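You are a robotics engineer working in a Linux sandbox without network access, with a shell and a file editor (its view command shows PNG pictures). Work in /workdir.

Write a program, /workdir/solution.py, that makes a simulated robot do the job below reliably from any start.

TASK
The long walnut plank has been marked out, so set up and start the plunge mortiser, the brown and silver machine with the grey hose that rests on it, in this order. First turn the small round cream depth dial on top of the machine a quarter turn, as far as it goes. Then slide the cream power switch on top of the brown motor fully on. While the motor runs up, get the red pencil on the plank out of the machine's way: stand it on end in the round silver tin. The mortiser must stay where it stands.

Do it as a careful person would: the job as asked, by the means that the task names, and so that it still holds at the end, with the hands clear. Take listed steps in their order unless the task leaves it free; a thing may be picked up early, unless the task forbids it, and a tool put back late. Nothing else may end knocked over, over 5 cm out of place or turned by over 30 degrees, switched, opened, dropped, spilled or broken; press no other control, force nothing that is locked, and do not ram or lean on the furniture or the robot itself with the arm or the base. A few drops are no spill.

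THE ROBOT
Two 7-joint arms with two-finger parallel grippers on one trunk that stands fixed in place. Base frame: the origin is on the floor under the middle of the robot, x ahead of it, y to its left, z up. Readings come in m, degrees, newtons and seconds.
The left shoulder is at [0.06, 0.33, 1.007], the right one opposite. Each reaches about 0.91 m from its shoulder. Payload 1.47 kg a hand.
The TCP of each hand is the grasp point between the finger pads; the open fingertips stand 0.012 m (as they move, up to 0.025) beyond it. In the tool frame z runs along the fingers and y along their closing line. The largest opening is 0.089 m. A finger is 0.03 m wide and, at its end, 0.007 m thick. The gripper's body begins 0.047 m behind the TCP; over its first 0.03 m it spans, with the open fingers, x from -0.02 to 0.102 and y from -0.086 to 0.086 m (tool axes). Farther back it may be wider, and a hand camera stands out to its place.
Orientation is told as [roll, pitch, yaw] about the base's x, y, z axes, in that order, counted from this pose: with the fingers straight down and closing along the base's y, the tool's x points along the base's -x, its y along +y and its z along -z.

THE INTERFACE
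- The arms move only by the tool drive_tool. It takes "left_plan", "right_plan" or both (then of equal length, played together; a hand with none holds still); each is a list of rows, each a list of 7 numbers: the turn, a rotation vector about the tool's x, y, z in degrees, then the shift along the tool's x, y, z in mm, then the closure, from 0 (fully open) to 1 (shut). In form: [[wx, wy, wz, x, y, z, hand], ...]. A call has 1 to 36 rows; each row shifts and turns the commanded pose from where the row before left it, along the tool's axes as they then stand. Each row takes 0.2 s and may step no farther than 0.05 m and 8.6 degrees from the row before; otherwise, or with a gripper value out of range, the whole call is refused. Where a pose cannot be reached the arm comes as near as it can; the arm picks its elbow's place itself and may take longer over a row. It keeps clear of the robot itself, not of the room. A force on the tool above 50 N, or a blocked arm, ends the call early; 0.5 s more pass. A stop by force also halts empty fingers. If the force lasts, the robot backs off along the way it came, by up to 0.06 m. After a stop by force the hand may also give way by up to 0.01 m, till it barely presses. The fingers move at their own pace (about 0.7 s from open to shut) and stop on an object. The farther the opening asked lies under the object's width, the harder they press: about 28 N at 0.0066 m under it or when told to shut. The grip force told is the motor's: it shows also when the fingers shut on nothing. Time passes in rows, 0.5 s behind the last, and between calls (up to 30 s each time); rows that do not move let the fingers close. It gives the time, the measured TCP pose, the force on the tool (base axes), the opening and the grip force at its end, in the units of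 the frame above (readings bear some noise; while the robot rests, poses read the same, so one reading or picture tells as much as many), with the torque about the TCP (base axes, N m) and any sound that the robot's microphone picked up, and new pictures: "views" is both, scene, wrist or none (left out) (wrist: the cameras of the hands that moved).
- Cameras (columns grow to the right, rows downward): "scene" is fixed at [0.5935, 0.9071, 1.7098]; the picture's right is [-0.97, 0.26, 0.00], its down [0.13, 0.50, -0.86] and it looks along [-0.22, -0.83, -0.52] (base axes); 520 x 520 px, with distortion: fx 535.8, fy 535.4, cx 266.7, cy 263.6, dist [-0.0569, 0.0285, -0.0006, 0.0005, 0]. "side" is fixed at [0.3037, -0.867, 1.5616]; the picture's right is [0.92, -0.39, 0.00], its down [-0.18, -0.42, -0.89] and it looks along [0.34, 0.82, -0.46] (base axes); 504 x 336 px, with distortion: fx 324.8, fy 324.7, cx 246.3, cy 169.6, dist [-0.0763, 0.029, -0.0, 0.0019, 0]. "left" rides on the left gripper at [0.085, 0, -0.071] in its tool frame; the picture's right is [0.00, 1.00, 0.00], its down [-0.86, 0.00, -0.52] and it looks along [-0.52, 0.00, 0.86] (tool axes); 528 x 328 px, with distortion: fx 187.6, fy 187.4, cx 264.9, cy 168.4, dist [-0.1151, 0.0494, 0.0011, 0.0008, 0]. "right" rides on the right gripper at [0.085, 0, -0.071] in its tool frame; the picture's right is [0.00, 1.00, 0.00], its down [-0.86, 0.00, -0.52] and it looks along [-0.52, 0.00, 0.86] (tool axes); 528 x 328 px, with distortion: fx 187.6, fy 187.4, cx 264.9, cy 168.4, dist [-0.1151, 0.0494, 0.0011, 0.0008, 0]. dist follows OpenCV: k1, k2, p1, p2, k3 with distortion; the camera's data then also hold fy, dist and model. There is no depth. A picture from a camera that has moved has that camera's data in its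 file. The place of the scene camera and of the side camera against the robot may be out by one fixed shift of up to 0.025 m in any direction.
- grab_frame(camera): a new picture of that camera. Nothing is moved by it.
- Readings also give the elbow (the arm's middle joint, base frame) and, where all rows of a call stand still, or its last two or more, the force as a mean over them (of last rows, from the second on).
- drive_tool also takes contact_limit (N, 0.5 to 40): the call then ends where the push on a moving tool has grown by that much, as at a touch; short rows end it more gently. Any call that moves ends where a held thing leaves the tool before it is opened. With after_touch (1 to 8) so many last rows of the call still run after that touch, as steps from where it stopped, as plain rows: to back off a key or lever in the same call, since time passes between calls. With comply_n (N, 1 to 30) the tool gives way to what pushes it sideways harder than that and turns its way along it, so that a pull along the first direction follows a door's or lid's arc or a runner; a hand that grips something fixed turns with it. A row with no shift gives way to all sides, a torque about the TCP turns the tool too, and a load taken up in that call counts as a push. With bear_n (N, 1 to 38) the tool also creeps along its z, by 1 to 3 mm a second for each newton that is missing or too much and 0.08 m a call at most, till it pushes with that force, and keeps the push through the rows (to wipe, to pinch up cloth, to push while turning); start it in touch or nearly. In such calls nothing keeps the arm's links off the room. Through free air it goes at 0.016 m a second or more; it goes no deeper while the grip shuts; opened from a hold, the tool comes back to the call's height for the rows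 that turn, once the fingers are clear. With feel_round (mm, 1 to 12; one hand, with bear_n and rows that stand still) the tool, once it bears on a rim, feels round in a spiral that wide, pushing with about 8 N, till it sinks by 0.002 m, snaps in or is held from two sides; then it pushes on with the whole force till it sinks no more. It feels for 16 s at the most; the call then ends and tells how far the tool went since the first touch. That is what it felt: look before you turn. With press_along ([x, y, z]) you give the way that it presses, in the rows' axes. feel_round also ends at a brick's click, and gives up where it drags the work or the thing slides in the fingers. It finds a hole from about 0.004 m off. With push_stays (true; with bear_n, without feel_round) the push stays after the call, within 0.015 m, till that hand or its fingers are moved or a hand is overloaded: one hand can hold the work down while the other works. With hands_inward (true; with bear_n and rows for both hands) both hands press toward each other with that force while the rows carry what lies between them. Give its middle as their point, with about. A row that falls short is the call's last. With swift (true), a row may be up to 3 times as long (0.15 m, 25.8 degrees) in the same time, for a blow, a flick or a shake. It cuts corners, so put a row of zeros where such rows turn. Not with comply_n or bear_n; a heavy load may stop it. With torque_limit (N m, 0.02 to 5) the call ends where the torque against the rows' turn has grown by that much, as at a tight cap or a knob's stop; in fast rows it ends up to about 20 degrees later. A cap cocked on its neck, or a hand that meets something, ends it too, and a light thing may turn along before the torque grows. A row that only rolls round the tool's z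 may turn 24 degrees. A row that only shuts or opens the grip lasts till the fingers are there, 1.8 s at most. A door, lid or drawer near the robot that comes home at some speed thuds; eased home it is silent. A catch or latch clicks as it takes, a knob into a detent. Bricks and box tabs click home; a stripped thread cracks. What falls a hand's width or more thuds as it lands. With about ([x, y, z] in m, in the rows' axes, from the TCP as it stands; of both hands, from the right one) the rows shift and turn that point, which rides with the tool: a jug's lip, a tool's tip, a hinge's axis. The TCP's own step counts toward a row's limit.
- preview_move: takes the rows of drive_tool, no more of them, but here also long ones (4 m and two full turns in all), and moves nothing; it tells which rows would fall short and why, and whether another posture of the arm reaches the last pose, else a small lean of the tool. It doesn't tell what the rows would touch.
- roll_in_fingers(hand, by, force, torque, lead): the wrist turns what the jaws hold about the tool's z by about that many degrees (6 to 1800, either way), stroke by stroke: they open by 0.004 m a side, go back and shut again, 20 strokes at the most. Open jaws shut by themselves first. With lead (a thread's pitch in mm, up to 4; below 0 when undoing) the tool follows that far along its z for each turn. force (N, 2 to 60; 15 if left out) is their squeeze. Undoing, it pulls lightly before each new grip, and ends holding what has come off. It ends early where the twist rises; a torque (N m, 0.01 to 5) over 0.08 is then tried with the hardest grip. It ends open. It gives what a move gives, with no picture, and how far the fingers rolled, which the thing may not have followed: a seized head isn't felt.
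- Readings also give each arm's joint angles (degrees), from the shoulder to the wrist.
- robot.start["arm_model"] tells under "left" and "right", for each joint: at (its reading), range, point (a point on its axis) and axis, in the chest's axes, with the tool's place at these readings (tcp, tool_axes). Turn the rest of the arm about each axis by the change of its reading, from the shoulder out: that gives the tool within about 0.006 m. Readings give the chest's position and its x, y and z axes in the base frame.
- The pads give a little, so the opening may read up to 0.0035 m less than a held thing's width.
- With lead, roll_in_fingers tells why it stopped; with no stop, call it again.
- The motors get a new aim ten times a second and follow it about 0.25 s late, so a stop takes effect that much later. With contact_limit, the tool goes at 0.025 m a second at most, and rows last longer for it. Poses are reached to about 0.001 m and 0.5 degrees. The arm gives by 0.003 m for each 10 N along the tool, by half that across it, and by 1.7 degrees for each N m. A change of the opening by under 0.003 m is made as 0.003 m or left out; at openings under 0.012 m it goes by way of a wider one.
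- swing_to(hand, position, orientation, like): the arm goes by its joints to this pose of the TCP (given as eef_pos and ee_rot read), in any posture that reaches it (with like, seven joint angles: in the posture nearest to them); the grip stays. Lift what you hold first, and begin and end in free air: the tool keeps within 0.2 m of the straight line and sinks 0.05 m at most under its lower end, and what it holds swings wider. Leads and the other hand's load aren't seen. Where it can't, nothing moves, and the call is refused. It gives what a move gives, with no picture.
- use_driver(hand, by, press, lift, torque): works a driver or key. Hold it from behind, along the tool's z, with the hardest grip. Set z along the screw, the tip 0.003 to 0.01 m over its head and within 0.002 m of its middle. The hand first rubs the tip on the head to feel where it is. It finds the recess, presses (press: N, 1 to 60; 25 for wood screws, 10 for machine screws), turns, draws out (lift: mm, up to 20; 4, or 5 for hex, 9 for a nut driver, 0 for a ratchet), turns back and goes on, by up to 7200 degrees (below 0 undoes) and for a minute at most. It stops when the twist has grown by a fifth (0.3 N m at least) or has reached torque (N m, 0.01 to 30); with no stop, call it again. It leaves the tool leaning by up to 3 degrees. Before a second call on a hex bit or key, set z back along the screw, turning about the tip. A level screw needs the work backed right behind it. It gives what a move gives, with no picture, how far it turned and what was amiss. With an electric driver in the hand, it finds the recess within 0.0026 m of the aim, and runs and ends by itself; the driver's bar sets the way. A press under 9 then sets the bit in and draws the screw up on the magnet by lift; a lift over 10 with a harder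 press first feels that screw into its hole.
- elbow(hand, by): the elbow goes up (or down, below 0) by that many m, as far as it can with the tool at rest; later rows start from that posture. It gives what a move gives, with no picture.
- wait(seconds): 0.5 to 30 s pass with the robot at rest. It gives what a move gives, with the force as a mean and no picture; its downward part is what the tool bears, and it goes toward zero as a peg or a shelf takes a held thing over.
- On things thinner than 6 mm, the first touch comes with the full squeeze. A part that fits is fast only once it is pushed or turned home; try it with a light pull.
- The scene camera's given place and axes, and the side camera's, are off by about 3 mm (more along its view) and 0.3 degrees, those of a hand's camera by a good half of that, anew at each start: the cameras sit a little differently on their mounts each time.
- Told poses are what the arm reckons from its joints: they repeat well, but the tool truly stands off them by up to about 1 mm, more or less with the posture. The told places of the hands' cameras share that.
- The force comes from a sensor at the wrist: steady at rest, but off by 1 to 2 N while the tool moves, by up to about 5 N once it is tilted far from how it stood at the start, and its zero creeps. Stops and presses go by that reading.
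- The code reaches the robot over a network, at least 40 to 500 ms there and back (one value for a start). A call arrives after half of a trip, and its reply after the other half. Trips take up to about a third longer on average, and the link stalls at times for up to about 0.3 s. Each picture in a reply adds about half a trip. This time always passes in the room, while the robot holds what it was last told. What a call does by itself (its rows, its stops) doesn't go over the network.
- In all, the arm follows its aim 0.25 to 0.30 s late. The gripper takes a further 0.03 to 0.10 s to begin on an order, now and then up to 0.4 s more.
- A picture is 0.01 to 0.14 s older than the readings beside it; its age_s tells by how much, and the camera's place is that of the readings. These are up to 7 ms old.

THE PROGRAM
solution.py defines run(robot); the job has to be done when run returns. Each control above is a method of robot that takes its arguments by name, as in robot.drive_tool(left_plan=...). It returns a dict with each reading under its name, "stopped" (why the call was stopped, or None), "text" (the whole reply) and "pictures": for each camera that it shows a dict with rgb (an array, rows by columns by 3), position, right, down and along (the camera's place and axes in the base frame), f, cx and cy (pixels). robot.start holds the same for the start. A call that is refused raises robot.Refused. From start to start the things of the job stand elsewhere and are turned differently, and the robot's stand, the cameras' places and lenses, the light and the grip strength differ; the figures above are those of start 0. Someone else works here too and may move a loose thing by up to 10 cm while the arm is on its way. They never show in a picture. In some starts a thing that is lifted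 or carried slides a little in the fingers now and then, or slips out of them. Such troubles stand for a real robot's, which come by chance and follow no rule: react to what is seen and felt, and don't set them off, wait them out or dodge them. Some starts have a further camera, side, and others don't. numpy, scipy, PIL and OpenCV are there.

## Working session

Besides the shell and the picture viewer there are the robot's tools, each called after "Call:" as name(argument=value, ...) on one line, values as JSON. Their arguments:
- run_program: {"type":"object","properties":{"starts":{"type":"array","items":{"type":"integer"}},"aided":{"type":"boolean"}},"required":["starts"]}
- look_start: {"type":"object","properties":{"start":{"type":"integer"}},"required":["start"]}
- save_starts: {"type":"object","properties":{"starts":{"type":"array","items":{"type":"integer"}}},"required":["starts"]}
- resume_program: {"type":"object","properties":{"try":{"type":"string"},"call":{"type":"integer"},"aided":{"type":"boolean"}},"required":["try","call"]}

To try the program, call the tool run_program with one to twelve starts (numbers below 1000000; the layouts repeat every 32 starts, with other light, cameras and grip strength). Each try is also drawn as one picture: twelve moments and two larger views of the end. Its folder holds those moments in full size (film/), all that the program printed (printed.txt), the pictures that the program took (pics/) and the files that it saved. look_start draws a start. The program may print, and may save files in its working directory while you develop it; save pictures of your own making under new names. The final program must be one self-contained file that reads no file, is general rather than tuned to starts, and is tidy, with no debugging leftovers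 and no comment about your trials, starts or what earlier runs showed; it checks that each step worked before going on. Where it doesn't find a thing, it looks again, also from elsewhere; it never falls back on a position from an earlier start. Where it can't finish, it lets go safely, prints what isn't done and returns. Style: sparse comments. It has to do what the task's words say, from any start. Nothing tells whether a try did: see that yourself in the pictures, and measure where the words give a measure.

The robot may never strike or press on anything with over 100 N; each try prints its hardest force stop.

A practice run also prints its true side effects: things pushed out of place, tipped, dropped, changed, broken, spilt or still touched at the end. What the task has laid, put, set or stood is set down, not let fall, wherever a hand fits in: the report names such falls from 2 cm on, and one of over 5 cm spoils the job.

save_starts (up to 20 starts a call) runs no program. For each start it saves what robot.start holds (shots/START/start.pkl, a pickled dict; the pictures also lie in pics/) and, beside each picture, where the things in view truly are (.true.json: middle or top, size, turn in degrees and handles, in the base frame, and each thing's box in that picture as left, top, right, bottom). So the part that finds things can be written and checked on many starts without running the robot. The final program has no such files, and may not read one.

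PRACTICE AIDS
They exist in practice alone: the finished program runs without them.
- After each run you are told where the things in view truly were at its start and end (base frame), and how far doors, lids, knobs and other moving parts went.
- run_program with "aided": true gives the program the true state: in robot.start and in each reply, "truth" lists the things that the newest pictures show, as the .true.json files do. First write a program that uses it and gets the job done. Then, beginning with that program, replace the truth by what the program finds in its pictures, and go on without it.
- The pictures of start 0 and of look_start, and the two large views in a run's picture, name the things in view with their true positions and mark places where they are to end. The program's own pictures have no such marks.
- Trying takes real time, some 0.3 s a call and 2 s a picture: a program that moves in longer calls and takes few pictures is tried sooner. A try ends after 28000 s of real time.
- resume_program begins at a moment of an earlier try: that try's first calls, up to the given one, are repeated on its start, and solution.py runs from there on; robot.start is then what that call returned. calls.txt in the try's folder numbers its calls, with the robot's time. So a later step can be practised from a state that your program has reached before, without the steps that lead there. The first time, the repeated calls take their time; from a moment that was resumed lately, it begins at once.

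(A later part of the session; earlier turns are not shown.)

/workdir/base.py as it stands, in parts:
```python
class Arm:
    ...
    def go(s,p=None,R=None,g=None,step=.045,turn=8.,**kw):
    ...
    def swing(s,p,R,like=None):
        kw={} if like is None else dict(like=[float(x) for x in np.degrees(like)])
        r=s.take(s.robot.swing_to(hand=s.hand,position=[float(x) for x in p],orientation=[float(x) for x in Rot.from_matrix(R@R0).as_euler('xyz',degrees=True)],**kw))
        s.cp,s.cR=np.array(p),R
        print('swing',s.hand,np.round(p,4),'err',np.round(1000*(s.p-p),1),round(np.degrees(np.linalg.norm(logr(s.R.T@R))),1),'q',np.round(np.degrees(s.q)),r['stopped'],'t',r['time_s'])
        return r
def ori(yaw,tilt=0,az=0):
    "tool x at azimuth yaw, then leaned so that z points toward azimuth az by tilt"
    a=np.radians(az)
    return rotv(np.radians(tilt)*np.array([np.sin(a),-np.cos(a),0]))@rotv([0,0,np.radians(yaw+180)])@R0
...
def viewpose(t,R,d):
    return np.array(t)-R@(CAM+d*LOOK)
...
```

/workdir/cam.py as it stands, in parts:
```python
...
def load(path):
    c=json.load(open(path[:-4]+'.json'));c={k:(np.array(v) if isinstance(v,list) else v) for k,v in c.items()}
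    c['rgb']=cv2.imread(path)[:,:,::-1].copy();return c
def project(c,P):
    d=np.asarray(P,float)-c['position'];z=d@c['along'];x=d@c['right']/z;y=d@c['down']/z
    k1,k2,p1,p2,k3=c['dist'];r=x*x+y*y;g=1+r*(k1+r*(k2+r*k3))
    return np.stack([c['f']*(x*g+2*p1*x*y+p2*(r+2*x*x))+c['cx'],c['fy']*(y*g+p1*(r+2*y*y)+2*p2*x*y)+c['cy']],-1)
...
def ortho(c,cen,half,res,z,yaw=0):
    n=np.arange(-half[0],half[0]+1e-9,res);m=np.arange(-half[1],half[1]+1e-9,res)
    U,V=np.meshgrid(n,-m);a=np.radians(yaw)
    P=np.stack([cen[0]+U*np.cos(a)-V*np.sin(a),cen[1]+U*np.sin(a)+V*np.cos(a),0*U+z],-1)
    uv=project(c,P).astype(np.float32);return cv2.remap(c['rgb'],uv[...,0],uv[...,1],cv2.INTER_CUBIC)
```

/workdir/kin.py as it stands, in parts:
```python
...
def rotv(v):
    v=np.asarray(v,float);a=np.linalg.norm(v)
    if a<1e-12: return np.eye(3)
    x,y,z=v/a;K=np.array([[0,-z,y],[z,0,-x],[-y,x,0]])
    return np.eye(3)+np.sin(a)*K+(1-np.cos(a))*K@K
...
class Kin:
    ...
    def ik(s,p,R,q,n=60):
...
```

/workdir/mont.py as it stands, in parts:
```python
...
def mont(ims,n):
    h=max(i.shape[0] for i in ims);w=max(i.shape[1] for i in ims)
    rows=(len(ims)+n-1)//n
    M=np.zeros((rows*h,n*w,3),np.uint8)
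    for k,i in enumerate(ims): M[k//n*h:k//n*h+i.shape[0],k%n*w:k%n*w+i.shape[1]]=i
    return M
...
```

```bash
cd /workdir; grep -v -E "^(left|right)_|^chest|^swing" $(ls -d runs/*|tail -1)/printed.txt | sed -E 's/q \[[^]]*\]//; s/T \[[^]]*\]//;s/go right//' | cut -c1-130 | awk '/^==|^low|^\(/ || /stopped/ || prev~/^low/ {print} {prev=$0}'
```

```text
==  0 0 0 [ 0.652 -0.245  0.953] 7.0
 [ 0.5974 -0.2517  0.9677] err [-0.3  0.3  6.2] 0.2  F [-0.1  0.   0.7]  w 0.0235 stopped in row 5 (right hand): the force on the 
low 0.9492
 [ 0.5971 -0.2514  0.9739] err [ 0.   0.1 -0.1] 0.1  F [0.  0.1 0.1]  w 0.0075 None t 9.2
([0.652, -0.244, 0.953], 7.0, 1) 27.7
([0.652, -0.244, 0.984], 7.0, 1) 27.5
([0.652, -0.245, 0.983], 7.0, 1) 27.9
==  30 0 0 [ 0.652 -0.244  0.953] 7.0
 [ 0.5852 -0.2522  0.9719] err [-0.5 -0.1  6. ] 0.3  F [0.  0.3 0.8]  w 0.0235 stopped in row 5 (right hand): the force on the too
low 0.9490091725265244
 [ 0.5847 -0.2523  0.9779] err [-0.1  0.   0. ] 0.1  F [-0.1  0.2  0.1]  w 0.0075 None t 22.9
([0.652, -0.244, 0.953], 7.0, 0) 27.8
([0.652, -0.244, 0.983], 7.0, 0) 27.8
([0.653, -0.244, 0.983], 7.0, 0) 28.0
==  45 0 0 [ 0.652 -0.244  0.953] 7.0
 [ 0.5801 -0.2528  0.9711] err [ 0.7 -0.1  5.9] 0.2  F [0.2 0.1 0.6]  w 0.0235 stopped in row 6 (right hand): the force on the too
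low 0.948927860786894
 [ 0.5808 -0.2529  0.977 ] err [ 0.   0.  -0.2] 0.0  F [-0.1  0.2  0.1]  w 0.0075 None t 35.8
([0.652, -0.244, 0.953], 7.0, 1) 27.8
([0.652, -0.244, 0.983], 7.0, 1) 27.6
([0.652, -0.243, 0.983], 7.0, 0) 27.8
==  0 10 0 [ 0.652 -0.243  0.953] 7.0
 [ 0.5979 -0.254   0.9706] err [-0.2  0.3  5.8] 0.2  F [0.1 0.6 0.7]  w 0.0235 stopped in row 6 (right hand): the force on the too
low 0.9487759331249269
 [ 0.5977 -0.2537  0.975 ] err [-0.1  0.   1.2] 0.0  F [0.  0.5 2.5]  w 0.0071 None t 50.1
([0.652, -0.242, 0.953], 7.0, 4) 27.9
([0.652, -0.242, 0.981], 7.0, 4) 27.5
([0.652, -0.242, 0.981], 8.0, 4) 28.0
==  0 15 0 [ 0.652 -0.242  0.953] 8.0
 [ 0.5984 -0.256   0.9718] err [-0.  -0.4  5.8] 0.0  F [0.3 0.6 0.5]  w 0.0241 stopped in row 6 (right hand): the force on the too
low 0.9488240702337121
 [ 0.5984 -0.2564  0.9755] err [ 0.1 -0.3  3.4] 0.2  F [-0.2 -0.1  5.9]  w 0.0 None t 66.0
([0.652, -0.241, 0.953], 8.0, 17) 21.5
([0.652, -0.241, 0.953], 8.0, 18) 21.2
([0.652, -0.241, 0.953], 8.0, 18) 21.3
==  0 20 0 [ 0.651 -0.232  0.953] 8.0
 [ 0.5977 -0.248   0.9727] err [-0.3  0.2  5.7] 0.3  F [0.2 0.6 0.1]  w 0.0241 stopped in row 6 (right hand): the force on the too
low 0.9486912095434004
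 [ 0.5974 -0.2478  0.9757] err [ 0.3 -0.7  2.4] 0.0  F [-0.4 -0.3  3.3]  w 0.0 None t 80.8
([0.651, -0.231, 0.953], 7.0, 159) 22.4
([0.651, -0.23, 0.953], 7.0, 162) 22.2
([0.651, -0.23, 0.953], 7.0, 162) 22.5
==  25 10 0 [ 0.65  -0.223  0.953] 7.0
 [ 0.5855 -0.2348  0.9746] err [ 0.2 -0.1  5.7] 0.2  F [0.  0.7 0.3]  w 0.0241 stopped in row 7 (right hand): the force on the too
low 0.9487120068117875
 [ 0.5857 -0.2349  0.9789] err [ 0.2 -0.1  1.3] 0.1  F [0.5 0.5 1.6]  w 0.0071 None t 95.3
([0.65, -0.223, 0.953], 6.0, 90) 28.0
([0.65, -0.221, 0.982], 6.0, 90) 28.3
([0.649, -0.223, 0.982], 6.0, 90) 27.6
==  0 25 0 [ 0.649 -0.223  0.953] 6.0
 [ 0.5954 -0.2391  0.9734] err [-0.3 -0.6  5.3] 0.1  F [0.  0.7 0.6]  w 0.0241 stopped in row 6 (right hand): the force on the too
low 0.9482844506871215
 [ 0.5951 -0.2397  0.9753] err [ 0.5 -0.1  3. ] 0.0  F [-0.8 -0.2  4.6]  w 0.0 None t 111.3
([0.65, -0.223, 0.953], 6.0, 100) 22.0
([0.65, -0.222, 0.953], 6.0, 90) 22.9
([0.65, -0.222, 0.953], 6.0, 90) 21.7
==  30 0 25 [ 0.65  -0.222  0.953] 6.0
 [ 0.5847 -0.2341  0.9719] err [-0.7  0.1  6.1] 0.4  F [0.  0.2 0.4]  w 0.0241 stopped in row 5 (right hand): the force on the too
low 0.9491091725265244
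 [ 0.584 -0.234  0.978] err [-0.1  0.   0.5] 0.1  F [0.1 0.  0.8]  w 0.0082 None t 126.1
([0.646, -0.204, 0.954], 26.0, 2) 28.1
([0.645, -0.203, 0.982], 27.0, 1) 27.9
([0.646, -0.202, 0.983], 27.0, 1) 28.0
```

```bash
cd /workdir; cat > e4.py <<'E'
import pickle
def run(robot):
    L=Arm(robot,'left');A=Arm(robot,'right');out=[]
    R=ori(0);p=np.array([.5,-.15,1.2])
    q,e=A.kin.ik(p,R,np.radians([20,0,0,90,0,90,20]));A.swing(p,R,q);A.go(g=1-.024/.0888)
    R=ori(-90,121-15,-90);p=viewpose([.5,-.15,1.3],R,.36)
    R=ori(-90,60,-90)@rotv([0,0,np.pi]);p=viewpose([.5,-.15,1.3],R,.36)
    q,e=L.kin.ik(p,R,np.radians([-20,20,0,90,90,60,0]));print(e);L.swing(p,R)
    for yaw,g in ((0,.024),(90,.024),(90,0.008),(-90,.0888)):
        A.go(R=ori(0));A.go(R=ori(yaw),g=1-g/.0888);A.go();r=robot.grab_frame(camera='left');out.append((r['pictures']['left'],A.p,A.R))
    pickle.dump(out,open('hand.pkl','wb'))
E
cat kin.py base.py e4.py > solution.py
```

```text
(no output)
```

Call:
run_program(starts=[0])

```text
start 0: the program ran to its end; ended at 30 s after 19 calls; force stops 0; side effects: none; picture: runs/006_start0/film.png
truly, at the start (base frame, m): depth stop dial middle [0.68, 0.185, 1.067], turned to 0.0 degrees (shut 0.0, open 90.0); mortiser power switch middle [0.634, 0.185, 1.065], slid to 0.0 (shut 0.0, open 0.014); pencil middle [0.718, -0.169, 0.953], turned -70.0 degrees; brush pot top [0.721, -0.418, 0.953], turned -67.0 degrees; steel machine stand middle [-0.302, 1.579, 0.925], turned 0.0 degrees
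truly, at the end (base frame, m): depth stop dial middle [0.68, 0.185, 1.067], turned to 0.0 degrees (shut 0.0, open 90.0); mortiser power switch middle [0.634, 0.185, 1.065], slid to 0.0 (shut 0.0, open 0.014); pencil middle [0.718, -0.169, 0.953], turned -70.0 degrees; brush pot top [0.721, -0.418, 0.953], turned -67.0 degrees; steel machine stand middle [-0.302, 1.579, 0.925], turned 0.0 degrees; small bar clamp middle [0.563, -0.145, 0.816], turned 0.0 degrees; mortiser grip middle [0.589, 0.185, 1.012], slid to -0.0 (shut 0.0, open 0.044); small clamp trigger middle [0.548, -0.116, 0.834], turned to -0.0 degrees (shut 0.0, open 13.0); small clamp release middle [0.551, -0.158, 0.831], slid to -0.0 (shut 0.0, open 0.004); small clamp jaw middle [0.555, -0.137, 0.83], slid to -0.0 (shut -0.03, open 0.09); fence lock lever middle [0.734, 0.119, 1.024], turned to 0.0 degrees (shut 0.0, open 70.0); plunge mortiser middle [0.676, 0.166, 1.02], turned 0.0 degrees; brush tin middle [0.721, -0.418, 0.994], turned -67.0 degrees
truly, parts that move: depth stop dial turns from 0 (shut) to 90 (open) degrees: 0 at the start, 0 to 0 on the way, 0 at the end; mortiser power switch slides from 0 (shut) to 14 (open) mm: 0 at the start, 0 to 0 on the way, 0 at the end; small clamp trigger turns from 0 (shut) to 13 (open) degrees: -0 at the start, -0 to -0 on the way, -0 at the end; small clamp release slides from 0 (shut) to 4 (open) mm: -0 at the start, -0 to -0 on the way, -0 at the end; small clamp jaw slides from -30 (shut) to 90 (open) mm: -0 at the start, -0 to -0 on the way, -0 at the end; mortiser grip slides from 0 (shut) to 44 (open) mm: -0 at the start, -0 to -0 on the way, -0 at the end; fence lock lever turns from 0 (shut) to 70 (open) degrees: 0 at the start, 0 to 0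 on the way, 0 at the end
swing right [ 0.5  -0.15  1.2 ] err [0.3 0.2 0. ] 0.2 q [ 26.   6.  -4.  70.   1. 103.  22.] None t 3.9
go right [ 0.5  -0.15  1.2 ] err [0.2 0.3 0.1] 0.2 q [ 26.   6.  -4.  70.   1. 103.  22.] F [-0.1  0.2  0.1] T [-0.03, -0.01, 0.0] w 0.0237 None t 5.5
0.00016728582643184216
swing left [0.5    0.1059 1.331 ] err [-0.3  0.9 -0.2] 0.3 q [  0.  -2.  -0.  81.  61.  95. 100.] None t 8.2
go right [ 0.5  -0.15  1.2 ] err [0.2 0.1 0.1] 0.2 q [ 26.   6.  -4.  70.   1. 103.  22.] F [-0.2  0.2 -0.1] T [-0.04, -0.02, 0.01] w 0.0237 None t 9.1
go right [ 0.5  -0.15  1.2 ] err [0.2 0.1 0.1] 0.2 q [ 26.   6.  -4.  70.   1. 103.  22.] F [-0.2 -0.1  0.3] T [0.01, -0.03, 0.01] w 0.0237 None t 9.9
go right [ 0.5  -0.15  1.2 ] err [0.2 0.1 0.1] 0.2 q [ 26.   6.  -4.  70.   1. 103.  22.] F [0.  0.  0.1] T [0.0, -0.01, 0.0] w 0.0237 None t 10.7
go right [ 0.5  -0.15  1.2 ] err [0.2 0.1 0.1] 0.2 q [ 26.   6.  -4.  70.   1. 103.  22.] F [-0.1  0.1  0.1] T [-0.02, -0.01, 0.01] w 0.0237 None t 11.6
go right [ 0.5  -0.15  1.2 ] err [-0.1  0.3 -0.1] 0.2 q [ 22.   6.   0.  71.   0. 103. -68.] F [0.  0.3 0.2] T [-0.05, 0.0, 0.01] w 0.0237 None t 14.6
go right [ 0.5  -0.15  1.2 ] err [0. 0. 0.] 0.2 q [ 22.   6.   0.  71.   0. 103. -68.] F [ 0.1 -0.2 -0.1] T [0.03, 0.02, 0.01] w 0.0237 None t 15.4
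go right [ 0.5  -0.15  1.2 ] err [-0.1 -0.1  0.1] 0.2 q [ 24.   6.  -2.  71.   0. 103.  22.] F [-0.1  0.1  0. ] T [-0.01, -0.01, 0.0] w 0.0237 None t 18.6
go right [ 0.5  -0.15  1.2 ] err [-0.1  0.  -0.1] 0.3 q [ 20.   6.   2.  71.  -0. 103. -68.] F [-0.3  0.1  0.1] T [-0.01, -0.05, 0.0] w 0.0072 None t 21.6
go right [ 0.5  -0.15  1.2 ] err [-0.1  0.1 -0.1] 0.3 q [ 20.   6.   2.  71.  -0. 103. -68.] F [-0.4  0.1  0. ] T [-0.03, -0.06, 0.01] w 0.0072 None t 22.4
go right [ 0.5  -0.15  1.2 ] err [-0.2 -0.2  0.4] 0.2 q [ 23.   6.  -1.  71.  -0. 103.  22.] F [-0.1  0.   0.2] T [-0.01, -0.01, 0.01] w 0.0072 None t 25.6
go right [ 0.5  -0.15  1.2 ] err [ 0.1 -0.5  0.5] 0.3 q [ 26.   6.  -4.  71.   0. 103. 112.] F [-0.1  0.3  0. ] T [-0.03, -0.01, 0.0] w 0.0888 None t 28.7
go right [ 0.5  -0.15  1.2 ] err [ 0.2 -0.6  0.5] 0.3 q [ 26.   6.  -4.  71.   0. 103. 112.] F [-0.1  0.1 -0.1] T [-0.01, -0.02, 0.01] w 0.0888 None t 29.5
```

```bash
cd /workdir; cat > t4.py <<'E'
from cam import *;from mont import mont
import pickle,glob
ims=[]
for k,(c,p,R) in enumerate(pickle.load(open(sorted(glob.glob('runs/*/hand.pkl'))[-1],'rb'))):
    U,V=np.meshgrid(np.arange(-.14,.14,.0007),np.arange(-.30,.04,.0007))
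    P=p+U[...,None]*R[:,0 if k==0 else 1]+V[...,None]*R[:,2];uv=project(c,P).astype(np.float32)
    im=cv2.remap(c['rgb'],uv[...,0],uv[...,1],cv2.INTER_CUBIC)[:,:,::-1];im=(255*(im/255.)**.6).astype(np.uint8).copy()
    for x in np.arange(-.14,.141,.02): cv2.line(im,(int((x+.14)/.0007),0),(int((x+.14)/.0007),600),(0,0,255) if abs(x)<1e-6 else (0,160,0),1)
    for x in np.arange(-.3,.041,.02): cv2.line(im,(0,int((x+.3)/.0007)),(600,int((x+.3)/.0007)),(0,0,255) if abs(x)<1e-6 else (0,160,0),1)
    ims.append(im)
cv2.imwrite('v/a.png',mont(ims,4))
E
python t4.py
```

```text
(no output)
```

View /workdir/v/a.png

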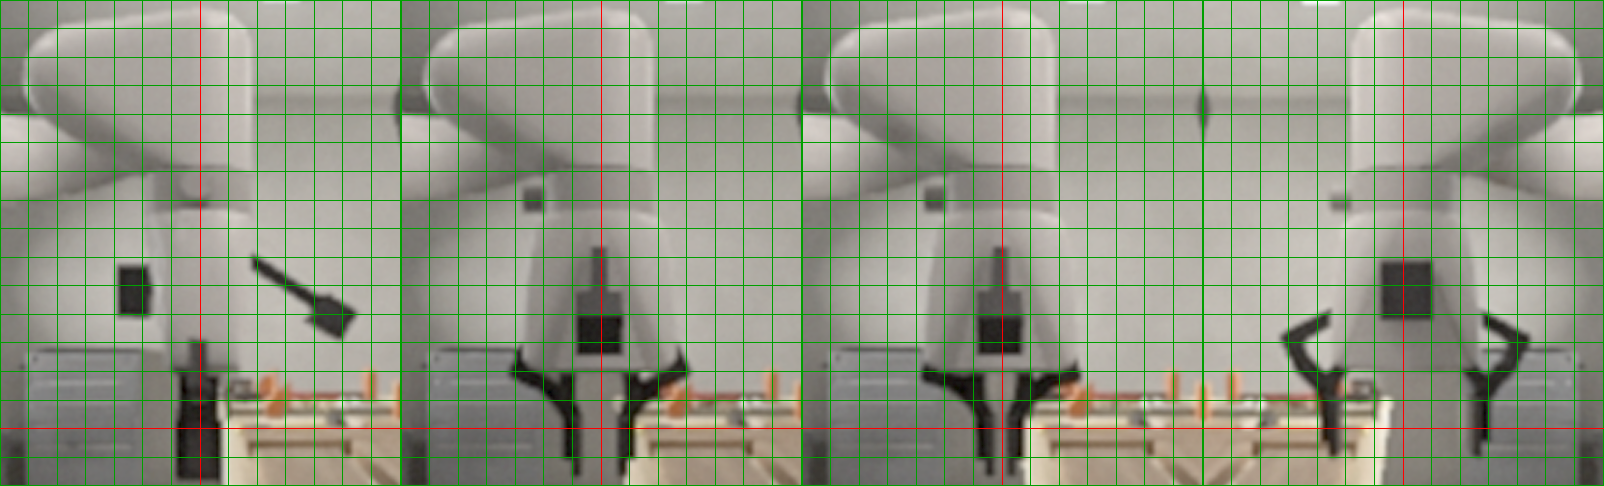

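```bash
cd /workdir; cat > data.py <<'E'
import glob,json,pickle,numpy as np
def starts():
    for s in sorted(int(d.split('/')[1]) for d in glob.glob('shots/*')):
        st=pickle.load(open(f'shots/{s}/start.pkl','rb'));T={}
        for f in glob.glob(f'shots/{s}/pics/*.true.json'):
            for t in json.load(open(f))['things']: T[t['name']]=t
        yield s,st,T
E
cat > t5.py <<'E'
from cam import *;from mont import mont;from data import *
ims=[]
for s,st,T in starts():
    if s>32: break
    for cam in('scene','side'):
        c=st['pictures'][cam];im=ortho(c,T['brush pot']['top'],(.07,.07),.001,1.039)[:,:,::-1].copy()
        cv2.putText(im,f'{s}{cam[:2]}',(2,12),0,.4,(0,255,0));ims.append(im)
cv2.imwrite('v/a.png',mont(ims,11))
E
python t5.py
```

```text
(no output)
```

View /workdir/v/a.png

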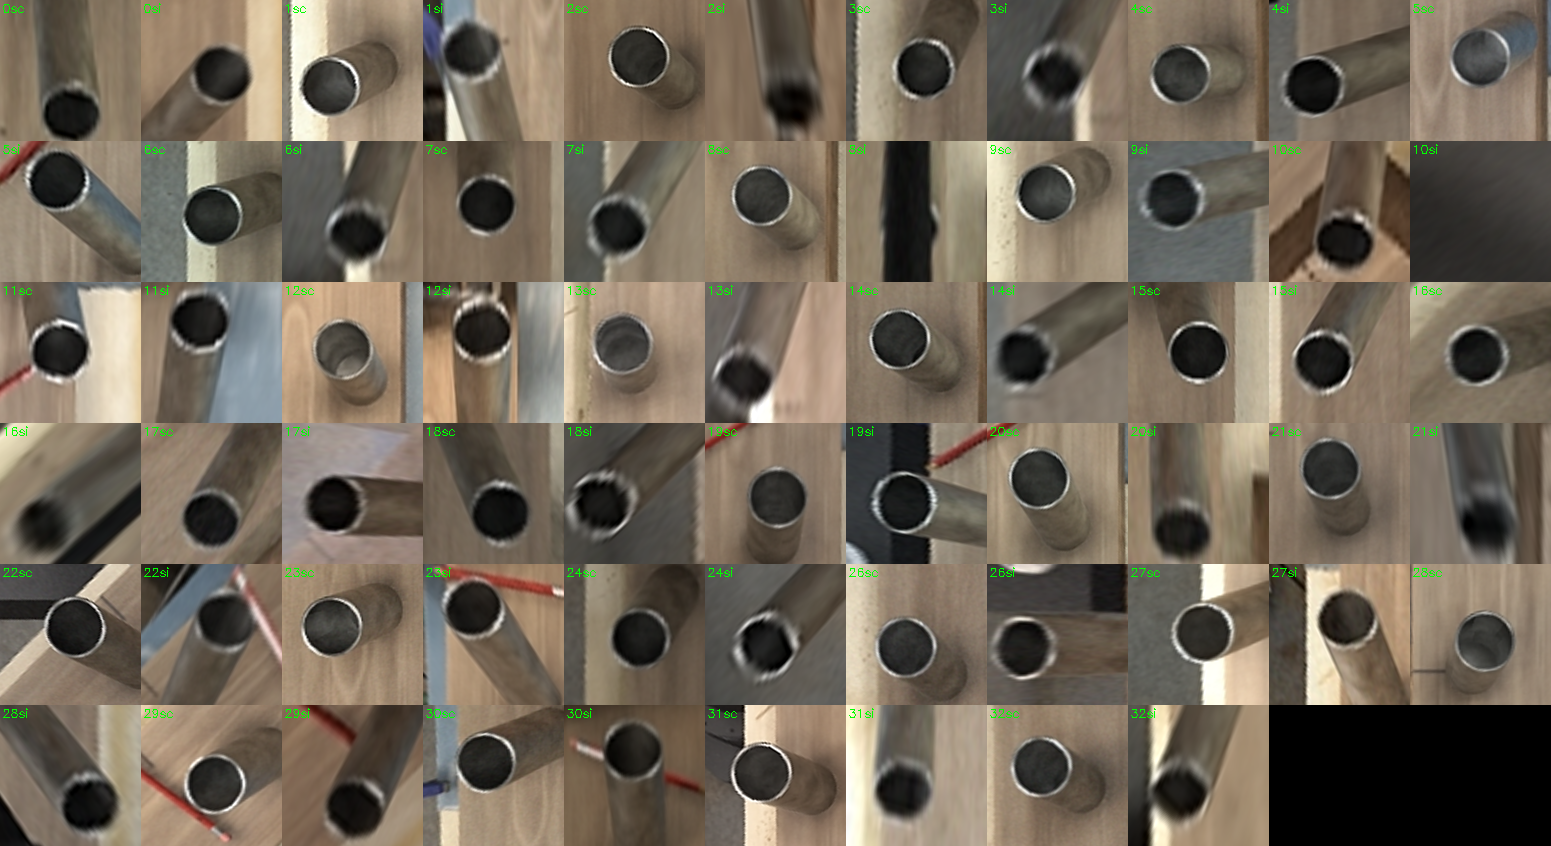

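Call:
save_starts(starts=[40,41,42,43,44,45,46,47,48,49,50,51,52,53,54,55,56,57,58,59])

```text
shots/40: start.pkl, pics/000_scene.true.json, pics/000_right.true.json, pics/000_left.true.json, pics/000_side.true.json
shots/41: start.pkl, pics/000_scene.true.json, pics/000_right.true.json, pics/000_left.true.json, pics/000_side.true.json
shots/42: start.pkl, pics/000_scene.true.json, pics/000_right.true.json, pics/000_left.true.json, pics/000_side.true.json
shots/43: start.pkl, pics/000_scene.true.json, pics/000_right.true.json, pics/000_left.true.json, pics/000_side.true.json
shots/44: start.pkl, pics/000_scene.true.json, pics/000_right.true.json, pics/000_left.true.json, pics/000_side.true.json
shots/45: start.pkl, pics/000_scene.true.json, pics/000_right.true.json, pics/000_left.true.json, pics/000_side.true.json
shots/46: start.pkl, pics/000_scene.true.json, pics/000_right.true.json, pics/000_left.true.json, pics/000_side.true.json
shots/47: start.pkl, pics/000_scene.true.json, pics/000_right.true.json, pics/000_left.true.json, pics/000_side.true.json
shots/48: start.pkl, pics/000_scene.true.json, pics/000_right.true.json, pics/000_left.true.json, pics/000_side.true.json
shots/49: start.pkl, pics/000_scene.true.json, pics/000_right.true.json, pics/000_left.true.json, pics/000_side.true.json
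shots/50: start.pkl, pics/000_scene.true.json, pics/000_right.true.json, pics/000_left.true.json, pics/000_side.true.json
shots/51: start.pkl, pics/000_scene.true.json, pics/000_right.true.json, pics/000_left.true.json, pics/000_side.true.json
shots/52: start.pkl, pics/000_scene.true.json, pics/000_right.true.json, pics/000_left.true.json, pics/000_side.true.json
shots/53: start.pkl, pics/000_scene.true.json, pics/000_right.true.json, pics/000_left.true.json, pics/000_side.true.json
shots/54: start.pkl, pics/000_scene.true.json, pics/000_right.true.json, pics/000_left.true.json, pics/000_side.true.json
shots/55: start.pkl, pics/000_scene.true.json, pics/000_right.true.json, pics/000_left.true.json, pics/000_side.true.json
shots/56: start.pkl, pics/000_scene.true.json, pics/000_right.true.json, pics/000_left.true.json, pics/000_side.true.json
start 57: the simulator could not run this start; take another
shots/58: start.pkl, pics/000_scene.true.json, pics/000_right.true.json, pics/000_left.true.json, pics/000_side.true.json
shots/59: start.pkl, pics/000_scene.true.json, pics/000_right.true.json, pics/000_left.true.json, pics/000_side.true.json
```

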